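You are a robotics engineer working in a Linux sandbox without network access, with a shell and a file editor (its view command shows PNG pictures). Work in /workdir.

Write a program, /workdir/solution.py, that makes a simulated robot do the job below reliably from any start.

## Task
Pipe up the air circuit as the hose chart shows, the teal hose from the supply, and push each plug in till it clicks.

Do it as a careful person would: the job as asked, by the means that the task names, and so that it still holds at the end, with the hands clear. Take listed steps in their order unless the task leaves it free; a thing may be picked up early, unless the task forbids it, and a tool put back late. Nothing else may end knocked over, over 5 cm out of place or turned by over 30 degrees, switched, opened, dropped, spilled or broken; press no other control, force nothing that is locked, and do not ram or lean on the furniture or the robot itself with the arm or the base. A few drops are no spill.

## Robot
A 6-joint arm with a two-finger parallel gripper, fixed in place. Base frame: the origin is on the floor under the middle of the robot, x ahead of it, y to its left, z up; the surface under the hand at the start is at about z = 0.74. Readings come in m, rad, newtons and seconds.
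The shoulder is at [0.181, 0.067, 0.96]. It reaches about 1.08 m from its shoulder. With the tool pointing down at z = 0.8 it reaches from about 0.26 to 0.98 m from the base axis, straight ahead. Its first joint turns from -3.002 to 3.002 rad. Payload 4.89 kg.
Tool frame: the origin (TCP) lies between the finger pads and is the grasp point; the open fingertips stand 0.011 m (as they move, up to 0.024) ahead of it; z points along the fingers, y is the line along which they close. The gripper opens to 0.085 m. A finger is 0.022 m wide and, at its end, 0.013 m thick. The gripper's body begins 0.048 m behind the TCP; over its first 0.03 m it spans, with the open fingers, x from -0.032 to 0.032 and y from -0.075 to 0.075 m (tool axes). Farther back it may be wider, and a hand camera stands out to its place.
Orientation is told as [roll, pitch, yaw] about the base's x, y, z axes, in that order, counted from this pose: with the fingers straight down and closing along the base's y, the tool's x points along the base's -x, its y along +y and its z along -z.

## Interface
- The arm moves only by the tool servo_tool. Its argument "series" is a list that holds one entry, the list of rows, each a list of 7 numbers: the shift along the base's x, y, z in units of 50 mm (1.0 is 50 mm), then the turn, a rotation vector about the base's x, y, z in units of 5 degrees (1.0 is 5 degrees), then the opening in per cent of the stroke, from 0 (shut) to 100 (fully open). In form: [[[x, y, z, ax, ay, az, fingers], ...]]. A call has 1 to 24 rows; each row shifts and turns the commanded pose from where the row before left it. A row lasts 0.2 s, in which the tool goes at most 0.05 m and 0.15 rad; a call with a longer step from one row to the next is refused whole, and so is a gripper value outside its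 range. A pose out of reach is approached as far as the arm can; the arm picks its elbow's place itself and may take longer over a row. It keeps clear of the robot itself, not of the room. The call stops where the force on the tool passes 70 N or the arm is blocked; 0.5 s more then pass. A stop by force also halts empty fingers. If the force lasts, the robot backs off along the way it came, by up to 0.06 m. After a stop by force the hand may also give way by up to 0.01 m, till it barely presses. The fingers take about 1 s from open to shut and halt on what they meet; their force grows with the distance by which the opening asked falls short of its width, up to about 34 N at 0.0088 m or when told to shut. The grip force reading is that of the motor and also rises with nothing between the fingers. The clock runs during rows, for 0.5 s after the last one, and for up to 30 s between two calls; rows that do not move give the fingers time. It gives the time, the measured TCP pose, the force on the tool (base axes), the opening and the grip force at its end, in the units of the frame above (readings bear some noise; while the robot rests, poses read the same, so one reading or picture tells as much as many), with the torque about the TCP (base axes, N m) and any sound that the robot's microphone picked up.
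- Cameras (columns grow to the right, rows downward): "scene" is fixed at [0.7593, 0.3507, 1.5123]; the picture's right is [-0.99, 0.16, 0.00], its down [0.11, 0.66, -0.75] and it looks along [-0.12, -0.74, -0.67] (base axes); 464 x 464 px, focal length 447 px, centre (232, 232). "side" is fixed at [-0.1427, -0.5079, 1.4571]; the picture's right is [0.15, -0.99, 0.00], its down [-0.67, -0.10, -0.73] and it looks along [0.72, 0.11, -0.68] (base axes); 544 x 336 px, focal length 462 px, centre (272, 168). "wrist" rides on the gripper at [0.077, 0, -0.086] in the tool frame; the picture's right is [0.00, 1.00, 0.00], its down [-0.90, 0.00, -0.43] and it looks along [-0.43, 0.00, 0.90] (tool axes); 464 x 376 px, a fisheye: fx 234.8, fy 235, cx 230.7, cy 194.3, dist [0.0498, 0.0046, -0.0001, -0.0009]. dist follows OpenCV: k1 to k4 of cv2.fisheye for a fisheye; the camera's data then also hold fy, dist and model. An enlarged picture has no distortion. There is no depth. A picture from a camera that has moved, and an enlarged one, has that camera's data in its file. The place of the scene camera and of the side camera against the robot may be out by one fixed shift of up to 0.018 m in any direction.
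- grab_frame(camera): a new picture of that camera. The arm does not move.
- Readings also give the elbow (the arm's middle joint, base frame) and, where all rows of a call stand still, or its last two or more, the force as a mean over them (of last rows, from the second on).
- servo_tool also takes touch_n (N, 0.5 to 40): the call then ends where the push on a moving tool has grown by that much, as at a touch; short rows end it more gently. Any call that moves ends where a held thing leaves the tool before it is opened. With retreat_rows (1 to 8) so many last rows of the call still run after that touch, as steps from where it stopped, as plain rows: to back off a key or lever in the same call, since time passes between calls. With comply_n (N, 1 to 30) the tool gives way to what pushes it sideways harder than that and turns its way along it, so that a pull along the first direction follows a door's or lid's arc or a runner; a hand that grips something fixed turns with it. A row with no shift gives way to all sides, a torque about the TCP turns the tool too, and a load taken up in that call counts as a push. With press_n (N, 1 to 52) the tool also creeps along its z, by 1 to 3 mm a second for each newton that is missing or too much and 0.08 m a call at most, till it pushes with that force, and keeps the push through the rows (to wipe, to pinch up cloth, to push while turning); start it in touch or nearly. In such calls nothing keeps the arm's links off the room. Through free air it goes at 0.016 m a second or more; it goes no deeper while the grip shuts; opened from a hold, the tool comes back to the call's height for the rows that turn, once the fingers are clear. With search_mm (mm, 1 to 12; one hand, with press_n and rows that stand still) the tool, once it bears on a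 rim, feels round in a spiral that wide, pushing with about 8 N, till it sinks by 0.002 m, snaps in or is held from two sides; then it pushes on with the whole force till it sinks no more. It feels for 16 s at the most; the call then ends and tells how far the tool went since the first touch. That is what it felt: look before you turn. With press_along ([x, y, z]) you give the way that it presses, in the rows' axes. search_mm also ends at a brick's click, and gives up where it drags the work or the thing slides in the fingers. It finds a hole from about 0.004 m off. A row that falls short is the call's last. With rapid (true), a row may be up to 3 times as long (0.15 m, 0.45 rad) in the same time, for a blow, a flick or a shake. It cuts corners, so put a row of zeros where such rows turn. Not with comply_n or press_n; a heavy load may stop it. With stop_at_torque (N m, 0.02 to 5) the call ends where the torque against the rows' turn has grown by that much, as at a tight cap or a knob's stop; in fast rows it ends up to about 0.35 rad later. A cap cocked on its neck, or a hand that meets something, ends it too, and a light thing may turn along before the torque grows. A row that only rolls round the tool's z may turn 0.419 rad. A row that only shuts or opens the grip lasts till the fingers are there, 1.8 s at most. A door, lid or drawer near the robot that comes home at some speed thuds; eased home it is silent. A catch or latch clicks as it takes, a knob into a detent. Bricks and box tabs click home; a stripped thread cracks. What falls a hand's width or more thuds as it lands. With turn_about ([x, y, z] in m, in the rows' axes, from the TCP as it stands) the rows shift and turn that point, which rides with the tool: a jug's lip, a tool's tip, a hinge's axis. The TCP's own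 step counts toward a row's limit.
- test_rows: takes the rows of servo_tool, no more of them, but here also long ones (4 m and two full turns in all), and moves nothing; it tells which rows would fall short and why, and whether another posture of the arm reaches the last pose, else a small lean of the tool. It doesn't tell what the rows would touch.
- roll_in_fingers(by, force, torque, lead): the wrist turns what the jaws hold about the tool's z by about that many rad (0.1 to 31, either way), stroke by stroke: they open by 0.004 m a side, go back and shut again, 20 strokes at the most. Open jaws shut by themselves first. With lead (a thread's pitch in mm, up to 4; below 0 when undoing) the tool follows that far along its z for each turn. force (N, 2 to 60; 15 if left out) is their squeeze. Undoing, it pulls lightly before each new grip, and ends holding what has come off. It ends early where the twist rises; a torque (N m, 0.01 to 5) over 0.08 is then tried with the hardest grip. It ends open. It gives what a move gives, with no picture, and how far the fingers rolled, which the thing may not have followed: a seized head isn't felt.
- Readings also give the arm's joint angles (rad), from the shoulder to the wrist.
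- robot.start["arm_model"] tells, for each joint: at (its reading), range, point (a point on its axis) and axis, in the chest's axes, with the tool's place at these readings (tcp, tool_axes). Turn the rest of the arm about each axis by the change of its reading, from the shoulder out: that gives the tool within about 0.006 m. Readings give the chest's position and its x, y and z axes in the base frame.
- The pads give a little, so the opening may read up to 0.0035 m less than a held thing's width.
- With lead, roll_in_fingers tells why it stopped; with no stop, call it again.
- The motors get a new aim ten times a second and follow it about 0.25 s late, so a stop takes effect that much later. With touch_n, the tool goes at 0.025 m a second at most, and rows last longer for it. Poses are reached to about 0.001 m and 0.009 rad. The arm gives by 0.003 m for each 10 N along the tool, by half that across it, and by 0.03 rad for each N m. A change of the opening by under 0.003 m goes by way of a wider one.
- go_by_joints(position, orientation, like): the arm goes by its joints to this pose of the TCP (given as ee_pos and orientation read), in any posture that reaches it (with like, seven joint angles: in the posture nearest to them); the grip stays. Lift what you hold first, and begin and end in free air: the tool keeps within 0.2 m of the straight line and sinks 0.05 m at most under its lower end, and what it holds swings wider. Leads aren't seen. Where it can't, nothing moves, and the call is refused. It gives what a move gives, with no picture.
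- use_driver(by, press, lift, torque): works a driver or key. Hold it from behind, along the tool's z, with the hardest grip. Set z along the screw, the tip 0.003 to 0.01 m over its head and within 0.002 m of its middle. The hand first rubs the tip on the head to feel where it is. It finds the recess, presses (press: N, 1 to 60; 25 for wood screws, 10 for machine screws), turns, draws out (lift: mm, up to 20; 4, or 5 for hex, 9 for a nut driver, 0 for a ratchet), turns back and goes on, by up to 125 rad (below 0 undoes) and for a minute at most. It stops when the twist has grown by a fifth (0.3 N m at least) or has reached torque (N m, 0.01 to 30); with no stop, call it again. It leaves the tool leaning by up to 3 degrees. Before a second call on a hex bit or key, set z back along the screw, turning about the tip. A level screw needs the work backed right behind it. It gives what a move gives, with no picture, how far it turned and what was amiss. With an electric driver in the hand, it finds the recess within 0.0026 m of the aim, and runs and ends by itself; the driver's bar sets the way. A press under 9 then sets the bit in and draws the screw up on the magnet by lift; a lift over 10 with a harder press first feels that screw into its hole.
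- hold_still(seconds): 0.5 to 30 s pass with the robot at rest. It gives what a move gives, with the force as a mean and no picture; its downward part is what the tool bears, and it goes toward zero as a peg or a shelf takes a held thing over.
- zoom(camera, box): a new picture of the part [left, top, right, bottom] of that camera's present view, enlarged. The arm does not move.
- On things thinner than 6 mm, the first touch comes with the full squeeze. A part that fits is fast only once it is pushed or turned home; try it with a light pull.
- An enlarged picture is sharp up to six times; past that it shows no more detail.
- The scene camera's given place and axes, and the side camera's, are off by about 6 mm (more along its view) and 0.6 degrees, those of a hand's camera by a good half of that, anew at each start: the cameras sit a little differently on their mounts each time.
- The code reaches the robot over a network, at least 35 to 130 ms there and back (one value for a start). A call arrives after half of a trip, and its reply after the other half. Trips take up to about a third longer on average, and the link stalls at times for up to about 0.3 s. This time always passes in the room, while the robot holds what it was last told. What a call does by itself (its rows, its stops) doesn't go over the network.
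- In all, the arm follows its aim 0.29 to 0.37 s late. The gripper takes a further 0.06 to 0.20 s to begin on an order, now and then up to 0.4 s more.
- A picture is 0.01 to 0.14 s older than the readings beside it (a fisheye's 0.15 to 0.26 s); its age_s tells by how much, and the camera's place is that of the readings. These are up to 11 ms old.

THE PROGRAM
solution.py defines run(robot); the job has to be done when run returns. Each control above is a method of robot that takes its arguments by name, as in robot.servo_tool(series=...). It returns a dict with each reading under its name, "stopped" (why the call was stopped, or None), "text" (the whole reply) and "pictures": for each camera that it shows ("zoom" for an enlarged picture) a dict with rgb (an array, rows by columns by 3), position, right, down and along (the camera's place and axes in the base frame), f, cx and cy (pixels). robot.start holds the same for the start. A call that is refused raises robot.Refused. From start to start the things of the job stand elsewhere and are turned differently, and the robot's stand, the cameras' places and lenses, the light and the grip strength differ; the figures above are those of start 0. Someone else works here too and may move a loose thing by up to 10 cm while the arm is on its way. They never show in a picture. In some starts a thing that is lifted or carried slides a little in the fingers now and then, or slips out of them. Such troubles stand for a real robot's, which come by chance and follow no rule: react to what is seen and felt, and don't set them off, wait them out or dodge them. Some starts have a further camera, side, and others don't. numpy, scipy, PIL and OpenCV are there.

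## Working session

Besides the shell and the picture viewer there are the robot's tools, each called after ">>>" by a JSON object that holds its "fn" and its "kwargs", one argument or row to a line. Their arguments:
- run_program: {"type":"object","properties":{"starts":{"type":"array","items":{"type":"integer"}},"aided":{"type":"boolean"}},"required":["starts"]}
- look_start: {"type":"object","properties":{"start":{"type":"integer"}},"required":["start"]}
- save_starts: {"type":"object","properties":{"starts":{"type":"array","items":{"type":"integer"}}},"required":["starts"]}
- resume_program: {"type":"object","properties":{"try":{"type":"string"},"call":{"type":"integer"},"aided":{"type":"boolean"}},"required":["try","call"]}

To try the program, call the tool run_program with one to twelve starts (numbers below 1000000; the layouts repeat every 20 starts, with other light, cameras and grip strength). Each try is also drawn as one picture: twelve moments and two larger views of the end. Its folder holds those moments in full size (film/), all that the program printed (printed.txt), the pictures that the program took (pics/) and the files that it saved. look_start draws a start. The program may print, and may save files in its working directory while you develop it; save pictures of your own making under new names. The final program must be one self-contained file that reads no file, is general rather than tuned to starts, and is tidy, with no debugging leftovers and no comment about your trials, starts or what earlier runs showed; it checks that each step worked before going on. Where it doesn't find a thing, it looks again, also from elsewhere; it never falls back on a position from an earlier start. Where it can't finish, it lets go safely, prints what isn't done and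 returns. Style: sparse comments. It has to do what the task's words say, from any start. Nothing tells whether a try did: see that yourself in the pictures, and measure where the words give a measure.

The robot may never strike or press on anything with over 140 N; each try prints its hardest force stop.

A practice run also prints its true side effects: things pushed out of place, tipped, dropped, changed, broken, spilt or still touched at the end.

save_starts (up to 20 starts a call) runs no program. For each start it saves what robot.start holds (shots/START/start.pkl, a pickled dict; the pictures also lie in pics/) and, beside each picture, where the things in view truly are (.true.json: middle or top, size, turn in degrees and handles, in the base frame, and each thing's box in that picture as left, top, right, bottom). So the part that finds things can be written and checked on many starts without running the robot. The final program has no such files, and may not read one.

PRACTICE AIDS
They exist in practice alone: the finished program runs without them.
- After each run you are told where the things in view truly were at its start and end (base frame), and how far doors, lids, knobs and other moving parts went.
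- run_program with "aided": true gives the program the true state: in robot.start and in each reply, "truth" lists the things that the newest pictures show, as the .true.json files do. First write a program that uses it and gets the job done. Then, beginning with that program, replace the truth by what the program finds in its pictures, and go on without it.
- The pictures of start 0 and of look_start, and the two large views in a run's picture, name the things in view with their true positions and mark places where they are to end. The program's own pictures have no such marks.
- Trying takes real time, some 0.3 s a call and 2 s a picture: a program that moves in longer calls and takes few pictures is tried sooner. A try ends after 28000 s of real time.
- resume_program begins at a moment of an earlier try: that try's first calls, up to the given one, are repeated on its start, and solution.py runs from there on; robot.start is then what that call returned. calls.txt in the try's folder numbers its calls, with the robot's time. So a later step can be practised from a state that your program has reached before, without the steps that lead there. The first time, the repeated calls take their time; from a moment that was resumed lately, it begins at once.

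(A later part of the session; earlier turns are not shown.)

```bash
cd /workdir && cat dev/p1_core.py dev/p2_board.py
```

```text
"""Pipes up the pneumatic trainer: four hoses, eight push-in plugs."""
import collections
import contextlib
import functools
import itertools

import cv2
import numpy as np
from scipy import ndimage
from scipy.optimize import least_squares
from scipy.spatial import cKDTree
from scipy.spatial.transform import Rotation

UP = np.array([0.0, 0.0, 1.0])
TOOL_DOWN = np.diag([-1.0, 1.0, -1.0])
CAMERA_AT = np.array([0.077, 0.0, -0.086])
CAMERA_AXES = np.array([[0.0, -0.9028, -0.43], [1.0, 0.0, 0.0], [0.0, -0.43, 0.9028]])
STROKE = 0.085
FIRST_JOINT_FREE = 1.86


class Trouble(Exception):
    """A step did not work out; the caller may look again and retry."""


# ---------------------------------------------------------------- geometry

def unit(v):
    v = np.asarray(v, float)
    return v / (np.linalg.norm(v, axis=-1, keepdims=True) + 1e-12)


def norm(v):
    return np.linalg.norm(v, axis=-1)


def heading(angle):
    return np.array([np.cos(angle), np.sin(angle), 0.0])


def azimuth(v):
    return np.arctan2(v[1], v[0])


def angle_between(a, b):
    return np.arccos(np.clip(unit(a) @ unit(b), -1, 1))


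def turn(rotvec):
    return Rotation.from_rotvec(rotvec).as_matrix()


def turn_between(a, b):
    return turn(unit(np.cross(a, b)) * angle_between(a, b))


def rotvec_to(R_from, R_to):
    return Rotation.from_matrix(R_to @ R_from.T).as_rotvec()


def frame(z, x):
    z = unit(z)
    x = unit(x - z * (z @ x))
    return np.column_stack([x, np.cross(z, x), z])


def flat(v):
    return v * np.array([1.0, 1.0, 0.0])


def at_height(p, z):
    return np.array([p[0], p[1], z])


def wrapped(angle):
    return (angle + np.pi) % (2 * np.pi) - np.pi


def stacked(poses):
    return tuple(np.array(a) for a in zip(*poses))


def lattice(centre, half, pitch):
    return centre + np.stack(np.meshgrid(*[np.arange(-h, h + 1e-9, pitch) for h in half]), -1).reshape(-1, 3)


def eased(count):
    speed = np.minimum(np.minimum(np.arange(1, count + 1), np.arange(count, 0, -1)), 3.0)
    return np.cumsum(speed) / speed.sum()


# ---------------------------------------------------------------- arm

class Kinematics:
    """Closed-form kinematics of the arm in its elbow-up posture."""

    def __init__(self, start):
        model = start["arm_model"]
        used = [i for i, a in enumerate(model["axis"]) if np.any(a)]
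        pts, axes = np.array(model["point"])[used], np.array(model["axis"])[used]
        self.range = np.array(model["range"])[used]
        self.origin = np.array(start["chest position"]) + pts[0]
        offs = (pts - pts[0]) @ axes[1]
        planar = pts - pts[0] - np.outer(offs, axes[1])
        self.upper_side, self.fore_side, self.wrist_side = offs[1], offs[2], offs[4]
        self.upper, self.fore = norm(np.diff(planar[1:4], axis=0))
        self.link = abs((pts[5] - pts[4]) @ axes[4])
        self.hand = abs((model["tcp"] - pts[4]) @ axes[5])

    def solve(self, p, R):
        """Joint angles, joint centres and the margin to the limits for N poses."""
        z = R[:, :, 2]
        wrist = p - self.hand * z
        w = wrist - self.origin
        rho = np.maximum(norm(w[:, :2]), self.wrist_side + 1e-6)
        q1 = np.arctan2(w[:, 1], w[:, 0]) - np.arcsin(self.wrist_side / rho)
        er = np.column_stack([np.cos(q1), np.sin(q1), 0 * q1])
        et = np.cross(UP, er)
        q5 = np.arccos(np.clip(np.sum(z * et, 1), -1, 1))
        link = unit(np.cross(z, et))
        pitch = np.arctan2(-link[:, 2], np.sum(link * er, 1))
        w1 = w - self.link * link
        r, h = np.sum(w1 * er, 1), w1[:, 2]
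        span = np.hypot(r, h)
        q3 = np.arccos(np.clip((span ** 2 - self.upper ** 2 - self.fore ** 2) / (2 * self.upper * self.fore), -1, 1))
        q2 = np.arctan2(r, h) - np.arctan2(self.fore * np.sin(q3), self.upper + self.fore * np.cos(q3))
        q4 = q2 + q3 - pitch
        x = R[:, :, 0]
        q6 = np.arctan2(np.sum(np.cross(-link, x) * z, 1), np.sum(-link * x, 1))
        q = np.column_stack([q1, q2, q3, q4, q5, q6])
        margin = np.minimum(q - self.range[:, 0], self.range[:, 1] - q).min(1)
        off_body = np.minimum.reduce([FIRST_JOINT_FREE - np.abs(q1), 2.73 - q3, 5 * np.maximum(r - 0.29, h + 0.075)])
        margin = np.minimum.reduce([margin, off_body, q3 - 0.22, q5 - 0.3, np.pi - 0.3 - q5, (rho - self.wrist_side - 0.08) * 5])
        elbow = self.origin + self.upper * (np.sin(q2)[:, None] * er + np.cos(q2)[:, None] * UP)
        fore_end = self.origin + r[:, None] * er + h[:, None] * UP
        joints = dict(elbow=elbow + self.fore_side * et, fore_end=fore_end + self.fore_side * et,
                      wrist1=fore_end + self.wrist_side * et, wrist2=wrist, side=et, link=link)
        return q, joints, margin

    def orientation(self, q):
        er = heading(q[0])
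        et = np.cross(UP, er)
        pitch = q[1] + q[2] - q[3]
        link = np.cos(pitch) * er - np.sin(pitch) * UP
        z = np.cos(q[4]) * et + np.sin(q[4]) * np.cross(et, link)
        return frame(z, turn(z * q[5]) @ -link)

    def between(self, p0, R0, p1, R1, by_joints=False, step=0.035, swing=0.12):
        """Eased poses on a straight line, turning the short way or as the wrist's joints would."""
        w = rotvec_to(R0, R1)
        q = self.solve(np.array([p0, p1]), np.array([R0, R1]))[0]
        amount = max(norm(w), np.abs(q[1] - q[0]).max() * by_joints)
        n = int(np.ceil(max(norm(p1 - p0) / step, amount / swing, 0.5) * 1.25))
        return [(p0 + (p1 - p0) * s, self.orientation(q[0] + (q[1] - q[0]) * s) if by_joints and s < 0.9999 else turn(w * s) @ R0)
                for s in eased(n)]


class View:
    """A picture with its camera. Hand-camera views follow the current mount calibration."""

    def __init__(self, pic, mount=None):
        self.rgb = pic["rgb"]
        self.f, self.cx, self.cy = pic["f"], pic["cx"] - 0.5, pic["cy"] - 0.5
        self.dist = pic.get("dist")
        self.given_at = np.array(pic["position"], float)
        self.given_axes = Rotation.from_matrix(np.column_stack([pic["right"], pic["down"], pic["along"]])).as_matrix()
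        self.set_mount(mount)

    def set_mount(self, mount):
        self.at, self.axes = self.given_at, self.given_axes
        if mount is not None:
            self.at = self.given_at + self.given_axes @ mount[:3] + mount[6:9]
            self.axes = self.given_axes @ turn(mount[3:6])

    def depth(self, P):
        return (P - self.at) @ self.axes[:, 2]

    def project(self, P):
        q = (P - self.at) @ self.axes
        if self.dist is None:
            xy = q[..., :2] / np.maximum(q[..., 2:], 1e-3)
        else:
            th = np.arctan2(norm(q[..., :2]), q[..., 2])
            bent = th * (1 + sum(k * th ** (2 * i + 2) for i, k in enumerate(self.dist)))
            xy = unit(q[..., :2]) * bent[..., None]
        return xy * self.f + [self.cx, self.cy]

    def ray(self, uv):
        xy = (np.asarray(uv, float) - [self.cx, self.cy]) / self.f
        return unit(np.concatenate([xy, np.ones_like(xy[..., :1])], -1) @ self.axes.T)

    def on_level(self, uv, z):
        d = self.ray(uv)
        return self.at + d * (z - self.at[2]) / np.minimum(d[..., 2:], -1e-3)

    def inside(self, uv, border=0):
        h, w = self.rgb.shape[:2]
        return (uv[..., 0] >= border) & (uv[..., 0] <= w - 1 - border) & (uv[..., 1] >= border) & (uv[..., 1] <= h - 1 - border)


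def sample(image, uv, channel=None):
    h, w = image.shape[:2]
    x, y = np.clip(uv[..., 0], 0, w - 1.001), np.clip(uv[..., 1], 0, h - 1.001)
    i, j = y.astype(int), x.astype(int)
    a, b = y - i, x - j
    depth = image.size // (h * w)
    at, values = (i * w + j) * depth + (0 if channel is None else channel), image.reshape(-1)
    upper = values[at] * (1 - b) + values[at + depth] * b
    lower = values[at + w * depth] * (1 - b) + values[at + (w + 1) * depth] * b
    return upper * (1 - a) + lower * a


class Arm:
    """Moves the tool, keeps the latest readings and takes pictures."""

    def __init__(self, robot):
        self.robot = robot
        self.kin = Kinematics(robot.start)
        self.sounds = []
        self.read(robot.start)
        self.aim_p, self.aim_R = self.p, self.R
        self.opening = self.width
        self.lens = robot.start["pictures"]["wrist"]
        self.mount = np.zeros(9)
        self.mount[6:9] = self.p + self.R @ CAMERA_AT - self.lens["position"]

    def read(self, reply):
        self.p = np.array(reply["ee_pos"], float)
        self.R = Rotation.from_euler("xyz", reply["orientation"]).as_matrix() @ TOOL_DOWN
        self.force = np.array(reply.get("mean force", reply["force"]), float)
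        self.width = reply["gripper_width"]
        self.stopped = reply.get("stopped")
        self.text = reply.get("text", "")
        self.sounds += [line for line in self.text.splitlines() if line.startswith("heard")]

    def heard(self, *words):
        """Whether one of these sounds has come since it was last asked for."""
        before = len(self.sounds)
        self.sounds = [line for line in self.sounds if not any(word in line for word in words)]
        return len(self.sounds) < before

    def send(self, rows, **options):
        grip = float(np.clip(100 * self.opening / STROKE, 0, 100))
        series = [[float(a) for a in (*(d / 0.05), *(np.degrees(w) / 5), grip)] for d, w in rows]
        self.read(self.robot.servo_tool(series=[series], **options))
        for d, w in rows:
            self.aim_p, self.aim_R = self.aim_p + d, turn(w) @ self.aim_R
        cut = bool(self.stopped) or "out of reach" in self.text
        if cut or "press_n" in options:
            self.aim_p, self.aim_R = self.p, self.R
        return not cut

    def rows_through(self, poses):
        rows, p, R = [], self.aim_p, self.aim_R
        for p1, R1 in poses:
            d, w = p1 - p, rotvec_to(R, R1)
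            n = int(max(1, np.ceil(norm(d) / 0.048), np.ceil(norm(w) / 0.14)))
            rows += [(d / n, w / n)] * n
            p, R = p1, R1
        return rows

    def follow(self, poses, rest=1, **options):
        """Runs through the poses, one row each. False if the arm was stopped on the way."""
        rows = self.rows_through(poses) + [(np.zeros(3), np.zeros(3))] * rest
        return all(self.send(rows[i:i + 24], **options) for i in range(0, len(rows), 24))

    def move(self, p, R=None, step=0.035, rest=1, **options):
        R = self.aim_R if R is None else R
        return self.follow(self.kin.between(self.aim_p, self.aim_R, np.asarray(p, float), R, step=step), rest, **options)

    def wait(self, rows=2):
        self.follow([], rows)

    def set_opening(self, opening):
        self.opening = opening
        self.wait(3)

    def trim(self, p, R, within=0.0008, tries=3):
        """Removes what the servo left of the way to a pose."""
        for _ in range(tries):
            d, w = p - self.p, rotvec_to(self.R, R)
            if norm(d) < within and norm(w) < 0.015:
                break
            self.follow([(self.aim_p + 0.8 * d, turn(w * (norm(w) > 0.012)) @ self.aim_R)], 2)
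        self.aim_p, self.aim_R = self.p, self.R

    def zoom(self, target, radius):
        """An enlarged hand-camera picture of a ball round the target."""
        axes = self.R @ CAMERA_AXES
        lens = View({**self.lens, "position": self.p + self.R @ CAMERA_AT,
                     "right": axes[:, 0], "down": axes[:, 1], "along": axes[:, 2]})
        u, v = lens.project(target)
        h, w = lens.rgb.shape[:2]
        half = np.clip(lens.f * np.arctan(radius / norm(target - lens.at)), 36, h / 2 - 8)
        u, v = np.clip(u, half, w - half), np.clip(v, half, h - half)
        reply = self.robot.zoom(camera="wrist", box=[int(round(a)) for a in (u - half, v - half, u + half, v + half)])
        view = View(reply["pictures"]["zoom"], self.mount)
        view.tool_p, view.tool_R, view.opening = self.p, self.R, self.width
        return view


def looking_pose(target, away, distance, side):
    """Tool pose with the camera at that distance and bearing, the target clear above the fingers."""
    sight = unit([-0.19, 0.0, 0.98])
    R = frame(-away, side) @ frame(sight, np.array([1.0, 0.0, 0.0])).T
    return target + distance * unit(away) - R @ CAMERA_AT, R


def bearing(az, elevation):
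    return np.cos(elevation) * heading(az) + np.sin(elevation) * UP



# ---------------------------------------------------------------- board

SOCKETS = {"B": (-0.045, 0.0), "A": (0.0, 0.0), "P": (0.045, 0.0), "AIR": (0.135, 0.0),
           "PULL": (-0.115, -0.09), "PUSH": (-0.015, -0.09), "OUT": (0.06, -0.09), "IN": (0.13, -0.09)}
LAYOUT = np.array([(u, v, 0.0) for u, v in SOCKETS.values()])
SOCKET_HEIGHT = 0.0725


class Board:
    """The trainer's frame: origin in the mouth of socket A, x along the valve, y to the front."""

    def __init__(self, origin, yaw):
        self.origin, self.yaw = origin, yaw
        self.axes = turn(UP * yaw)
        self.along, self.front = self.axes[:, 0], self.axes[:, 1]
        self.sockets = dict(zip(SOCKETS, self.place(LAYOUT)))
        self.middle = self.place(LAYOUT.mean(0))
        self.table = origin[2] - SOCKET_HEIGHT

    def place(self, local):
        return self.origin + np.asarray(local, float) @ self.axes.T

    def local(self, P):
        return (P - self.origin) @ self.axes


def plan_view(view, centre, half, z, pitch):
    """The picture laid onto a level plane, and the place of each of its pixels."""
    t = np.arange(-half, half, pitch)
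    P = np.stack([*np.meshgrid(centre[0] + t, centre[1] + t), np.full((len(t), len(t)), z)], -1)
    return warp(view, P), P


def warp(view, P):
    uv = view.project(P).astype(np.float32)
    return cv2.remap(view.rgb.astype(np.float32), uv[..., 0], uv[..., 1], cv2.INTER_LINEAR)


def blueness(rgb):
    return np.clip((rgb[..., 2] - rgb[..., 1]) / (rgb[..., 2] + 25), 0, 0.45) / 0.45


def ring_candidates(view, centre, z):
    rgb, P = plan_view(view, centre, 0.36, z, 0.001)
    r = norm(np.mgrid[-16:17, -16:17].T)

    def mean_over(image, r0, r1):
        kernel = ((r >= r0) & (r <= r1)).astype(np.float32)
        return cv2.filter2D(image, -1, kernel / kernel.sum())
    blue = blueness(rgb)
    ring = mean_over(blue, 4.5, 7.5)
    hole = 1 - (mean_over(rgb[..., 2], 0, 2.5) + 5) / (mean_over(rgb[..., 2], 4.5, 7.5) + 5)
    score = ring - 1.5 * mean_over(blue, 11, 15) + 0.5 * np.minimum(hole, 0.4) * (ring > 0.2)
    peaks = (score == ndimage.maximum_filter(score, 25)) & (score > 0.2) & (hole > 0.04)
    return P[peaks], score[peaks]


def spot_board(view, centre):
    """The board whose sockets best match the blue rings in a view from above, or None."""
    P, score = ring_candidates(view, centre, centre[2])
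    best, board = 2.5, None
    for i, j in itertools.permutations(range(len(P)), 2):
        if abs(norm(P[i] - P[j]) - norm(LAYOUT[2] - LAYOUT[0])) < 0.008:
            guess = Board((P[i] + P[j]) / 2, azimuth(P[j] - P[i]))
            near = norm(guess.place(LAYOUT)[:, None] - P) < 0.005 + 0.1 * norm(LAYOUT)[:, None]
            if near.any(1).sum() >= 6 and (score * near).max(1).sum() > best:
                best, board = (score * near).max(1).sum(), guess
    return board


def ring_centre(view, near, reach):
    """Pixel of the middle of the socket mouth close to a point, or None."""
    pitch = 0.00025
    if not view.inside(view.project(near), 8) or view.depth(near) < 0.05:
        return None
    rgb, P = plan_view(view, near, reach + 0.008, near[2], pitch)
    r = norm(np.mgrid[-28:29, -28:29].T) * pitch
    collar, mouth = (r > 0.0046) & (r < 0.0066), r < 0.0040
    kernel = (collar / collar.sum() - mouth / mouth.sum()).astype(np.float32)
    score = cv2.matchTemplate(blueness(rgb), kernel, cv2.TM_CCORR)
    _, best, _, (j, i) = cv2.minMaxLoc(score)
    if best < 0.3 or not (0 < i < score.shape[0] - 1 and 0 < j < score.shape[1] - 1):
        return None
    di, dj = ndimage.center_of_mass(np.clip(score - 0.8 * best, 0, None))
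    return view.project(P[28, 28] + pitch * np.array([dj, di, 0]))


def reading_offset(views):
    """Shift from the frame of the camera's stated place to that of the tool readings."""
    A = np.vstack([np.hstack([v.tool_R, np.eye(3)]) for v in views])
    b = np.concatenate([v.tool_p - v.given_at for v in views])
    return np.linalg.lstsq(A, b, rcond=None)[0][3:]


def calibrate(views, board, mount):
    """Fits the board's place and the camera's mount to the socket rings in the views."""
    for reach in (0.014, 0.004):
        for v in views:
            v.set_mount(mount)
        seen = [(v, k, ring_centre(v, s, reach)) for v in views for k, s in enumerate(board.place(LAYOUT))]
        seen = [o for o in seen if o[2] is not None]
        if len(seen) < 6:
            raise Trouble("too few sockets in sight")

        def misfit(x):
            for v in views:
                v.set_mount(np.r_[x[:6], mount[6:]])
            S = Board(x[6:9], x[9]).place(LAYOUT)
            return np.r_[np.ravel([(v.project(S[k]) - uv) / 0.25 for v, k, uv in seen]), x[:3] / 0.004, x[3:6] / 0.008]
        x = least_squares(misfit, np.r_[mount[:6], board.origin, board.yaw], loss="soft_l1", x_scale=0.001).x
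        error = norm(misfit(x)[:-6].reshape(-1, 2)) * 0.25
        board, mount = Board(x[6:9], x[9]), np.r_[x[:6], mount[6:]]
    return board, mount, error
```

```bash
cd /workdir && cat dev/p3_plugs.py dev/p4_space.py
```

```text
# ---------------------------------------------------------------- plugs and hoses in pictures

PLUG_RADIUS, BODY, TIP, TAIL = 0.0075, 0.013, 0.026, 0.019
HOSE_RADIUS, HOSE_LENGTH, HOSE_STEP = 0.003, 0.288, 0.005
LIGHT, DARK, WARM, YELLOW, TEAL, COOL = range(6)
HOSE_CHANNELS = {"yellow": (YELLOW, WARM), "teal": (TEAL, COOL)}


class Plug:
    """Middle of the black body, direction of the tip, and the hose as far as it is known."""

    def __init__(self, centre, way, colour=None, score=0.0, hose=None):
        self.centre, self.way, self.colour, self.score = centre, way, colour, score
        self.tip, self.tail = centre + TIP * way, centre - TAIL * way
        self.hose = self.tail - np.outer(np.arange(0, 0.03, HOSE_STEP), way) if hose is None else hose
        self.mate, self.views = None, []

    def side(self):
        """The direction across the plug that its hose curls to."""
        return frame(self.way, self.hose[len(self.hose) * 3 // 4] - self.tail + 1e-6)[:, 0]

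    def bend(self, wrist):
        """Angle from the wrist to that side, anticlockwise once the plug points down."""
        return np.arctan2(np.cross(self.side(), wrist) @ self.way, self.side() @ frame(self.way, wrist)[:, 0])

    def turned(self, angle, origin=0):
        R = turn(UP * angle)
        return Plug(origin + R @ self.centre, R @ self.way, self.colour, hose=origin + self.hose @ R.T)

    def drawn_to(self, centre, way=None):
        """The plug at another place, its hose following less and less toward the other end."""
        plug = Plug(centre, self.way if way is None else way, self.colour)
        plug.hose = self.hose + np.outer(np.linspace(1, 0, len(self.hose)), plug.tail - self.tail)
        return plug


def ramp(x, low, high):
    return np.clip((x - low) / (high - low), 0, 1)


def colour_maps(view, grey):
    """Channels of a picture, with the table's grey as the white point."""
    c = view.rgb.astype(np.float32) / np.float32(grey)
    r, g, b, top = c[..., 0], c[..., 1], c[..., 2], c.max(-1)
    warm = (np.minimum(r, 1.3 * g) - b) / (top + 0.15)
    cool = (np.minimum(g, b) - r) / (top + 0.1) * ramp(g / (b + 0.02), 0.6, 0.72)
    yellow, teal = ramp(warm, 0.18, 0.42), ramp(cool, 0.12, 0.32)
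    yellow = np.maximum(yellow, cv2.dilate(yellow, np.ones((5, 5))) * ramp(top, 1.15, 1.4) * ramp(warm, 0.0, 0.08))
    dark = ramp(top, 0.62, 0.42) * (1 - np.maximum(yellow, teal))
    return np.dstack([np.log(c.mean(-1) + 0.25), dark, np.maximum(warm, 0), yellow, teal, np.maximum(cool, 0)])


def plug_probes(colour, gap):
    """Weighted sample points on a plug: along, across, toward the camera as seen from behind
    and from ahead, channel, weight. Edges are pairs of points that far (mm) to either side."""
    hue, tint = HOSE_CHANNELS[colour]
    areas, edges = [], []

    def edge(s, a, behind, ahead, ds, da, channel, weight):
        for k in (1, -1):
            edges.append((s + k * gap * ds, a + k * gap * da, behind, ahead, channel, k * weight))
    for side in (1, -1):
        for s in (-10, -5, 0, 5, 10):
            areas.append((s, 4.5 * side, 6, 6, DARK, 0.025))
            edge(s, 7.45 * side, 0, 0, 0, side, LIGHT, 0.04)
        for s in (-15, -17.5):
            areas.append((s, 3 * side, 5, 5, YELLOW, 0.06))
            edge(s, 5.9 * side, 0, 0, 0, side, WARM, -0.05)
        for s in (-22, -25, -28):
            areas += [(s, side, 3, 3, hue, 0.04), (s, 7 * side, 0, 0, hue, -0.03)]
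            edge(s, 3 * side, 0, 0, 0, side, tint, -0.05)
        for s in (16, 20):
            areas.append((s, side, 3, 3, DARK, -0.03))
        areas.append((0, 4 * side, 6, 6, YELLOW, -0.05))
        edge(12.9, 1.5 * side, 6.6, 3.2, 1, 0, LIGHT, 0.05)
        edge(12.8, 5.2 * side, 4.6, -4.6, 1, 0, LIGHT, 0.04)
        for a in (1, 3.5):
            edge(-13, a * side, 5.5 - a / 3, 6.8 - a / 4, -1, 0, WARM, 0.07)
    return np.array(areas), np.array(edges)


def probe_values(view, centres, ways, probes):
    sight = unit(view.at - centres)
    across = unit(np.cross(ways, sight))
    toward = np.cross(across, ways)
    lift = np.where(1000 * np.sum((view.at - centres) * ways, 1)[:, None] < probes[:, 0], probes[:, 2], probes[:, 3])
    P = centres[:, None] + 0.001 * (probes[:, :1] * ways[:, None] + probes[:, 1:2] * across[:, None] + lift[..., None] * toward[:, None])
    return sample(view.maps, view.project(P), probes[:, 4].astype(int)) * probes[:, 5]


def match_plug(views, centres, ways, colour, gap):
    """How well each view shows a plug at each of these poses."""
    probes = np.vstack(plug_probes(colour, gap))
    return np.array([probe_values(v, centres, ways, probes).sum(1) for v in views])


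def outline_probes():
    """Points on a plug's outline as in plug_probes, with the normal and the sign of the step in light, if known."""
    rows = [(s, 3.43, 0, 0, 0, 1, 0) for s in (15.5, 16.3, 17.1, 17.9, 18.7, 19.5, 23, 23.8)]
    rows += [(26.2, 0.7, 2, -2, 1, 0, 0), (25.4, 3.05, 0, 0, 0.6, 0.8, 0), (-18.8, 4.2, -3, 3, -1, 0, 0), (-18.8, 1.2, 2.8, 5.2, -1, 0, 0)]
    rows += [(13, a, np.sqrt(6.6 ** 2 - a * a), np.sqrt(3.43 ** 2 - a * a), 1, 0, 1) for a in (0.5, 1.5, 2.5)]
    rows += [(13, a, np.sqrt(6.6 ** 2 - a * a), -np.sqrt(6.6 ** 2 - a * a), 1, 0, 1) for a in (4.3, 5.3)]
    rows += [(-13.45, a, np.sqrt(5.8 ** 2 - a * a), np.sqrt(5.4 ** 2 - a * a), -1, 0, 1) for a in (0.8, 2.2, 3.6)]
    rows += [(s, 2.98, 0, 0, 0, 1, 0) for s in (-20.3, -21.3)] + [(12.6, 7.05, 0, 0, 0.7, 0.7, 1), (-12.6, 6.85, 0, 0, -0.7, 0.7, 1)]
    rows += [(s, 7.35, 0, 0, 0, 1, 1) for s in (3, 5, 7, 9, 11)]
    return np.array([np.multiply(row, [1, side, 1, 1, 1, side, 1]) for row in rows for side in (1, -1)])


def match_held(view, centres, ways, colour, gap):
    """How well a close view shows the outline of a plug, given in the tool frame, where the pads leave it clear."""
    rim = outline_probes()
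    P = centres[:, None] + 0.001 * rim[:, :1] * ways[:, None]
    clear = (np.abs(rim[:, 1]) < 7.2) | (np.cross(P - CAMERA_AT, [PAD_HALF, 0, PAD_END] - CAMERA_AT)[..., 1] > 0)
    centres, ways = view.tool_p + centres @ view.tool_R.T, ways @ view.tool_R.T
    outer, inner = (probe_values(view, centres, ways, np.column_stack([rim[:, :2] + k * rim[:, 4:6], rim[:, 2:4], [(LIGHT, 1)] * len(rim)]))
                    for k in (gap, -gap))
    step = np.where(rim[:, 6], outer - inner, np.abs(outer - inner))
    areas = plug_probes(colour, gap)[0]
    return 0.03 * np.sum(clear * step / np.sqrt(np.abs(step) + 0.03), 1) + probe_values(view, centres, ways, areas).sum(1)


def agreed(values):
    """Mean over the views, the worst of them counting less: something may stand in the way there."""
    weights = np.clip(np.arange(len(values)) + 2 - len(values) / 2, 0, 1)
    return np.tensordot(weights / weights.sum(), np.sort(values, 0), 1)


def maximise(score, spread, rounds=10, count=160):
    """Cross-entropy search round zero."""
    rng = np.random.default_rng(0)
    mean, cov = np.zeros(len(spread)), np.diag(np.square(spread))
    for _ in range(rounds):
        x = rng.multivariate_normal(mean, cov, count)
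        best = x[np.argsort(-score(x))[:count // 8]]
        cov = 0.75 * (best - mean).T @ (best - mean) / len(best) + 0.25 * cov
        mean = best.mean(0)
    return mean


def refine_plug(views, plug, shift=0.002, tilt=0.15):
    """Best fit near a plug's pose. One that lies level in a single view keeps its height."""
    free = np.array([1, 1, len(views) > 1 or plug.way[2] != 0], float)
    pixel = 1000 * min(v.depth(plug.centre) / v.f for v in views)
    centre, way = plug.centre, plug.way
    for gap, scale in ((max(1.5, pixel), 1.0), (max(0.5, 0.8 * pixel), 0.3)):
        def poses(x):
            return centre + x[..., :3] * free, unit(way + x[..., 3:] * free)

        def score(x):
            return agreed(match_plug(views, *poses(x), plug.colour, gap)) - 2 * (x[:, 3:] @ way) ** 2
        centre, way = poses(maximise(score, scale * np.repeat([shift, tilt], 3)))
    return Plug(centre, way, plug.colour, agreed(match_plug(views, centre[None], way[None], plug.colour, max(1.5, pixel)))[0])


def refine_held(view, held):
    """The plug in the tool frame as a close picture shows it. Depth and tilt show little, so they change reluctantly."""
    slant, sight = np.arctan2(held.way[0], held.way[2]), unit(held.centre - CAMERA_AT)
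    axes = np.array([np.cross([0, 1, 0], sight), sight, [0, 1, 0]])

    def poses(x):
        tilt = slant + x[..., 3]
        return held.centre + x[..., :3] @ axes, np.stack([np.sin(tilt), 0 * tilt, np.cos(tilt)], -1)

    def score(x, gap):
        return match_held(view, *poses(x), held.colour, gap) - 0.2 * np.tanh(norm(x / [0.03, 0.012, 0.01, 0.3]))
    grid = np.array(list(itertools.product(np.arange(-0.014, 0.018, 0.001), np.arange(-0.021, 0.016, 0.003), [0], np.arange(-0.6, 0.7, 0.15))))
    rough, fits = score(grid, 0.9), []
    for _ in range(4):
        x = grid[rough.argmax()]
        rough[norm((grid - x) / [0.004, 0.008, 1, 0.35]) < 1] = -9
        for gap, spread in ((0.5, [0.0007, 0.003, 0.0005, 0.1]), (0.22, [0.0002, 0.0015, 0.0001, 0.05])):
            x = x + maximise(lambda d: score(x + d, gap), spread, 8)
        fits.append(x)
    x = max(fits, key=lambda x: score(x[None], 0.22)[0])
    centre, way = poses(x)
    return Plug(centre * [1, 0, 1], way, held.colour, match_held(view, centre[None], way[None], held.colour, 0.22)[0])


def directions(count):
    k = np.arange(count) + 0.5
    z, a = 1 - 2 * k / count, 2.39996 * k
    return np.column_stack([np.sqrt(1 - z * z) * np.cos(a), np.sqrt(1 - z * z) * np.sin(a), z])


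def find_plugs(views, places, ways, colours, most=6, least=0.62):
    """Plugs whose brass nut lies at one of the places, best first."""
    def seen(P, channel):
        return agreed([sample(v.maps, v.project(P), channel) * v.inside(v.project(P)) for v in views])
    nuts = places[seen(places, YELLOW) > 0.55]
    near_dark = agreed([sample(cv2.dilate(v.maps[..., DARK], np.ones((k, k))), v.project(nuts))
                        for v in views for k in [int(0.016 * v.f / v.depth(places.mean(0))) | 1]])
    nuts = nuts[near_dark > 0.6]
    nuts = nuts[::len(nuts) // 6000 + 1]
    body = seen(nuts[:, None] + 0.009 * ways, DARK) + seen(nuts[:, None] + 0.022 * ways, DARK)
    guesses = []
    for colour in colours:
        rough = body + seen(nuts[:, None] - 0.009 * ways, HOSE_CHANNELS[colour][0])
        order = np.argsort(-rough, axis=None)[:24000 // len(views)]
        i, j = np.unravel_index(order[rough.flat[order] > 1.9], rough.shape)
        centres = nuts[i] + 0.016 * ways[j]
        scores = agreed(match_plug(views, centres, ways[j], colour, 2.0))
        guesses += [(s, c, w, colour) for s, c, w in zip(scores, centres, ways[j]) if s > least - 0.2]
    tried, plugs = [], []
    for _, centre, way, colour in sorted(guesses, key=lambda g: -g[0]):
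        if len(tried) < 2 * most and all(norm(centre - c) > 0.009 for c in tried):
            tried.append(centre)
            plugs.append(refine_plug(views, Plug(centre, way, colour)))
    plugs.sort(key=lambda p: -p.score)
    return [p for k, p in enumerate(plugs) if p.score > least and all(norm(p.centre - q.centre) > 0.011 for q in plugs[:k])][:most]


def trace_hose(views, plug, ends):
    """Follows a hose from its plug. Gives the line, and (cost, line) for each of the ends that it reaches."""
    step, hue = HOSE_STEP, HOSE_CHANNELS[plug.colour][0]
    maps = [np.maximum(v.maps[..., hue], 0.6 * v.maps[..., YELLOW + TEAL - hue]) for v in views]
    if len(views) == 1:
        bends = np.column_stack([np.linspace(-0.6, 0.6, 11), np.zeros(11)])
    else:
        bends = np.array([(0, 0)] + [(r * np.cos(a + 3 * r), r * np.sin(a + 3 * r)) for r in (0.13, 0.29, 0.52) for a in np.arange(6) * np.pi / 3])
    paths, ahead, costs = plug.tail[None, None], -plug.way[None], np.zeros(1)
    line, reached, spread = plug.hose, {}, np.reshape([-0.002, 0, 0.002], (3, 1, 1))
    for k in range(int(1.2 * HOSE_LENGTH / step)):
        left = unit(np.cross(UP + 1e-3 * (len(views) - 1), ahead))
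        ahead = unit(ahead[:, None] + bends[:, :1] * left[:, None] + bends[:, 1:] * np.cross(ahead, left)[:, None]).reshape(-1, 3)
        heads = np.repeat(paths[:, -1], len(bends), 0) + step * ahead
        on = [sample(shown, v.project(heads + spread * unit(np.cross(v.at - heads, ahead)))).mean(0) for v, shown in zip(views, maps)]
        costs = (costs[:, None] + 2 * norm(bends) ** 2).ravel() + min(len(views), 3) ** 0.5 * (1 - np.mean(on, 0))
        order = np.argsort(costs)[:800]
        cells = np.round(np.column_stack([heads[order] / 0.0015, ahead[order] / 0.15]))
        keep = order[np.sort(np.unique(cells, axis=0, return_index=True)[1])[:150]]
        paths = np.concatenate([paths[keep // len(bends)], heads[keep, None]], 1)
        ahead, costs = ahead[keep], costs[keep]
        if costs[0] > 8 + 0.4 * k:
            break
        if costs[0] < 2 + (0.2 if len(views) == 1 else 0.33) * k and k * step < HOSE_LENGTH:
            line = paths[0]
        for end in ends if k * step > 0.85 * HOSE_LENGTH else []:
            total = costs + 10 * (1 - ahead @ end.way) + (norm(paths[:, -1] - end.tail) / 0.003) ** 2
            if total.min() < reached.get(end, (24,))[0]:
                reached[end] = total.min(), paths[total.argmin()]
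    return line, reached


def clearly_seen(views, line, colour):
    """For each point of a line: whether the views leave no doubt that the hose runs there."""
    on = agreed([sample(v.maps, v.project(line), HOSE_CHANNELS[colour][0]) for v in views])
    return ndimage.uniform_filter1d(on, 5) > 0.85


def with_hoses(views, plugs):
    """Those of the plugs that have a hose on them, paired up where both ends show."""
    pairs, kept = [], []
    for plug in plugs:
        plug.views = views
        plug.hose, reached = trace_hose(views, plug, [p for p in plugs if p is not plug and p.colour == plug.colour])
        pairs += [(cost - 20 * (plug.score + end.score), line, plug, end) for end, (cost, line) in reached.items()]

    def is_new(plug, line):
        return plug not in kept and all(np.mean(norm(line[:, None] - p.hose).min(1) < 0.004) < 0.4 for p in kept)
    for _, line, a, b in sorted(pairs, key=lambda pair: pair[0]):
        if is_new(a, line) and is_new(b, line):
            a.mate, b.mate, a.hose, b.hose = b, a, line, line[::-1]
            kept += [a, b]
    for plug in plugs:
        if plug.score > 0.9 and len(plug.hose) > 30 and is_new(plug, plug.hose):
            kept.append(plug)
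    return kept


# ---------------------------------------------------------------- free space

PLATE = (-0.197, 0.178, -0.130, 0.059, -0.0425)
PARTS = [(-0.100, 0.065, -0.015, 0.015, -0.0135), (-0.028, -0.017, -0.030, -0.014, -0.022), (0.017, 0.028, -0.030, -0.014, -0.022),
         (0.042, 0.148, -0.105, -0.075, -0.014), (0.089, 0.101, -0.096, -0.084, -0.001), (-0.129, -0.101, -0.104, -0.076, -0.014),
         (-0.029, -0.001, -0.104, -0.076, -0.014), (-0.178, -0.029, -0.100, -0.080, -0.018), (0.118, 0.152, -0.017, 0.017, -0.014),
         (0.152, 0.172, -0.140, 0.005, -0.022)]
PAD_HALF, PAD_END = 0.011, 0.024
REAR = -0.5


def hand_boxes(opening):
    """The hand's +y half as boxes in the tool frame, the two finger boxes first."""
    h = 500 * opening
    boxes = [(-11, h, -14, 11, h + 6.5, 24), (-11, h, -20, 11, h + 13, 18), (-13, h + 4, -35, 13, h + 31, -18),
             (-19, h / 2, -85, 19, h + 20, -28), (-14, 35, -94, 14, 75, -35), (-32, 0, -100, 32, 42, -48),
             (-54, 0, -120, -30, 17, -84), (-38, 0, -190, 38, 38, -100), (61, 0, -117, 99, 15, -79), (38, 0, -130, 70, 9, -100)]
    return np.array(boxes).reshape(-1, 2, 3) / 1000


def box_gap(P, low, high):
    d = np.maximum(low - P, P - high)
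    return norm(np.maximum(d, 0)) + np.minimum(d.max(-1), 0)


def box_corners(low, high):
    return np.array(list(itertools.product(*zip(low, high))))


def hand_corners(opening):
    return np.array([box_corners(*box) * [1, side, 1] for box in hand_boxes(opening) for side in (1, -1)])


@functools.lru_cache(maxsize=None)
def hand_field(opening):
    """Distance to the hand on a grid in the tool frame, and the grid's first corner and pitch."""
    low, pitch = np.array([-0.07, 0.0, -0.2], np.float32), 0.002
    P = low + np.float32(pitch) * np.moveaxis(np.indices((93, 46, 121), np.float32), 0, -1)
    return np.min([box_gap(P, *box) for box in np.float32(hand_boxes(opening))], 0), low, pitch


def shell(low, high, pitch):
    axes = [np.linspace(a, b, int(np.ceil((b - a) / pitch)) + 1) for a, b in zip(low, high)]
    P = np.stack(np.meshgrid(*axes), -1).reshape(-1, 3)
    return P[box_gap(P, low - np.array([0, 0, 1]), high) > -1e-6]


def balls(centres, radius):
    return np.column_stack([np.reshape(centres, (-1, 3)), np.full(len(centres), radius)])


def plug_balls(plug):
    return balls(plug.centre + np.outer([-0.014, -0.007, 0, 0.007, 0.013, 0.019], plug.way), PLUG_RADIUS)


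def arch(a, b):
    """Rough line of the hose between two plugs: a straight leg at each, and a round bend."""
    s = np.linspace(0, 1, 24)[:, None]
    lead = (a.tail - b.tail) @ (a.way + b.way) / 4

    def curve(leg):
        p, q = a.tail - max(leg + lead, 0) * a.way, b.tail - max(leg - lead, 0) * b.way
        k = 0.67 * max(norm(p - q), 0.05)
        bend = (1 - s) ** 3 * p + 3 * s * (1 - s) ** 2 * (p - k * a.way) + 3 * s * s * (1 - s) * (q - k * b.way) + s ** 3 * q
        return np.vstack([a.tail, bend, b.tail])
    line = min(map(curve, np.arange(-0.03, 0.13, 0.004)), key=lambda c: abs(norm(np.diff(c, axis=0)).sum() - HOSE_LENGTH))
    run = np.r_[0, np.cumsum(norm(np.diff(line, axis=0)))]
    return np.column_stack([np.interp(np.linspace(0, run[-1], 58), run, x) for x in line.T])


class Space:
    """The things in the room as balls, and how far the hand and the arm keep from them."""

    def __init__(self, kin, board):
        self.kin, self.board = kin, board
        plate = shell(np.array([PLATE[0], PLATE[2], PLATE[4]]), np.array(PLATE[1::2] + PLATE[4:]), 0.007)
        rim = plate[box_gap(plate[:, :2], PLATE[0:4:2], PLATE[1::2]) > -1e-6]
        parts = [shell(np.array([u0, v0, PLATE[4] + 0.007]), np.array([u1, v1, top]), 0.007) for u0, u1, v0, v1, top in PARTS]
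        self.things = {name: balls([p - 0.007 * UP], 0.0095) for name, p in board.sockets.items()}
        self.things["board"] = balls(board.place(np.vstack([rim, *parts])), 0.0005)
        self.things["stand"] = balls(at_height(kin.origin, 0) + np.outer(np.arange(0.6, 0.9, 0.08), UP), 0.16)

    @contextlib.contextmanager
    def supposing(self, more):
        self.things["supposed"] = more
        yield
        del self.things["supposed"]

    def cloud(self, without=()):
        return np.vstack([balls([], 0)] + [b for name, b in self.things.items() if name not in without])

    def height_over_floor(self, P):
        low, high = np.array([PLATE[0], PLATE[2], -1.0]), np.array(PLATE[1::2] + PLATE[4:])
        local = self.board.local(P)
        return np.minimum.reduce([P[..., 2] - self.board.table, box_gap(local, low, high), local[..., 1] - REAR])

    def point_gaps(self, P, without=(), floor=True):
        gaps = self.height_over_floor(P) if floor else np.ones(P.shape[:-1])
        cloud = self.cloud(without)
        for radius in np.unique(cloud[:, 3]):
            tree = cKDTree(cloud[cloud[:, 3] == radius, :3], balanced_tree=False)
            gaps = np.minimum(gaps, tree.query(P, distance_upper_bound=0.12 + radius)[0] - radius)
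        return gaps

    def gaps(self, p, R, opening, without=(), load=None, least_margin=0.04):
        """Least clearance at each tool pose, or -1 where the arm cannot take it."""
        _, joints, margin = self.kin.solve(p, R)
        gaps = np.full(len(p), -1.0)
        able = np.flatnonzero(margin > least_margin)
        if not len(able):
            return gaps
        p, R, joints = p[able], R[able], {k: v[able] for k, v in joints.items()}
        cloud = np.float32(self.cloud(without))
        cloud = cloud[box_gap(cloud[:, :3], p.min(0), p.max(0)) < 0.25 + cloud[:, 3]]
        field, low, pitch = hand_field(round(opening, 3))
        hand = np.empty(len(p))
        for k in range(len(p)):
            local = (cloud[:, :3] - np.float32(p[k])) @ np.float32(R[k])
            local[:, 1] = np.abs(local[:, 1])
            cell = np.rint((local - low) / pitch)
            near = np.clip(cell, 0, np.float32(field.shape) - 1)
            hand[k] = np.min(field[tuple(near.astype(int).T)] + pitch * np.abs(cell - near) @ np.float32([0.7] * 3) - cloud[:, 3], initial=1)
        corners = self.height_over_floor(p[:, None, None] + np.einsum("nij,bcj->nbci", R, hand_corners(opening))).min(2)
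        corners[:, :4] = 5 * corners[:, :4] + 0.008
        chain = [p - 0.19 * R[:, :, 2], joints["wrist2"], joints["wrist1"], joints["fore_end"]]
        chain += [joints["fore_end"] + s * (joints["elbow"] - joints["fore_end"]) for s in (0.2, 0.4, 0.6, 0.8, 1)]
        arm = self.point_gaps(np.stack(chain, 1), ("stand", *without)) - [0.045, 0.066, 0.066, 0.066, 0.05, 0.05, 0.06, 0.07, 0.085]
        gaps[able] = np.minimum.reduce([hand, corners.min(1), arm.min(1) - 0.005])
        if load is not None:
            carried = self.point_gaps(p[:, None] + load[:, :3] @ R.transpose(0, 2, 1), without) - load[:, 3]
            gaps[able] = np.minimum(gaps[able], carried.min(1))
        return gaps

    def sight_is_free(self, target, eyes, without=()):
        steps = np.r_[np.arange(0.012, 0.1, 0.005), np.arange(0.1, 0.2, 0.01)][:, None]
        return self.point_gaps(target + steps * unit(eyes - target)[:, None], without).min(1) > 0.001

    def is_smooth(self, p, R):
        q, _, margin = self.kin.solve(p, R)
        return np.abs(np.diff(q, axis=0)).max() < 0.45 and margin[1:].min() > min(0.03, margin[0] - 0.005)

    def detours(self, p0, R0, p1, R1):
        yield []
        top, halfway = max(p0[2], p1[2]), turn(rotvec_to(R0, R1) / 2) @ R0
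        for rise in (0.0, 0.03, 0.07, 0.12, 0.2):
            yield [(at_height((p0 + p1) / 2, top + rise), halfway)]
            for back in (0.0, 0.06):
                yield [(at_height(p0 - back * R0[:, 2], top + rise + back), R0), (at_height(p1 - back * R1[:, 2], top + rise + back), R1)]
        rng = np.random.default_rng(0)
        for spread in np.linspace(0.02, 0.14, 60):
            shifts = spread * (rng.normal(size=(2, 3)) + 0.7 * UP + 0.5 * self.board.front)
            yield [(p0 + shifts[0], R0), (p1 + shifts[1], R1)] if rng.random() < 0.5 else [((p0 + p1) / 2 + shifts[0], halfway)]

    def route(self, p0, R0, p1, R1, opening, load=None, room=0.02, **pace):
        """Poses of a way that keeps clear of everything, and by how much it falls short of that."""
        ends = self.gaps(np.array([p0, p1]), np.array([R0, R1]), opening, load=load, least_margin=-1)
        best = (-np.inf, None)
        for vias in self.detours(p0, R0, p1, R1):
            stops = [(p0, R0), *vias, (p1, R1)]
            for by_joints in (False, True)[:1 + (norm(rotvec_to(R0, R1)) > 0.8)]:
                poses = [pose for a, b in zip(stops, stops[1:]) for pose in self.kin.between(*a, *b, by_joints, **pace)]
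                p, R = (np.array(a) for a in zip((p0, R0), *poses))
                if not self.is_smooth(p, R):
                    continue
                p, R = np.vstack([p[1:], (p[1:] + p[:-1]) / 2]), np.vstack([R[1:], R[1:]])
                need = np.minimum(room, np.minimum(ends[0] + 0.15 * norm(p - p0), ends[1] + 0.15 * norm(p - p1))) - 0.002
                slack = np.min(self.gaps(p, R, opening, load=load, least_margin=-1) - need)
                if slack >= 0:
                    return poses, 0.0
                best = max(best, (slack, poses), key=lambda b: b[0])
        return best[1], -best[0]
```

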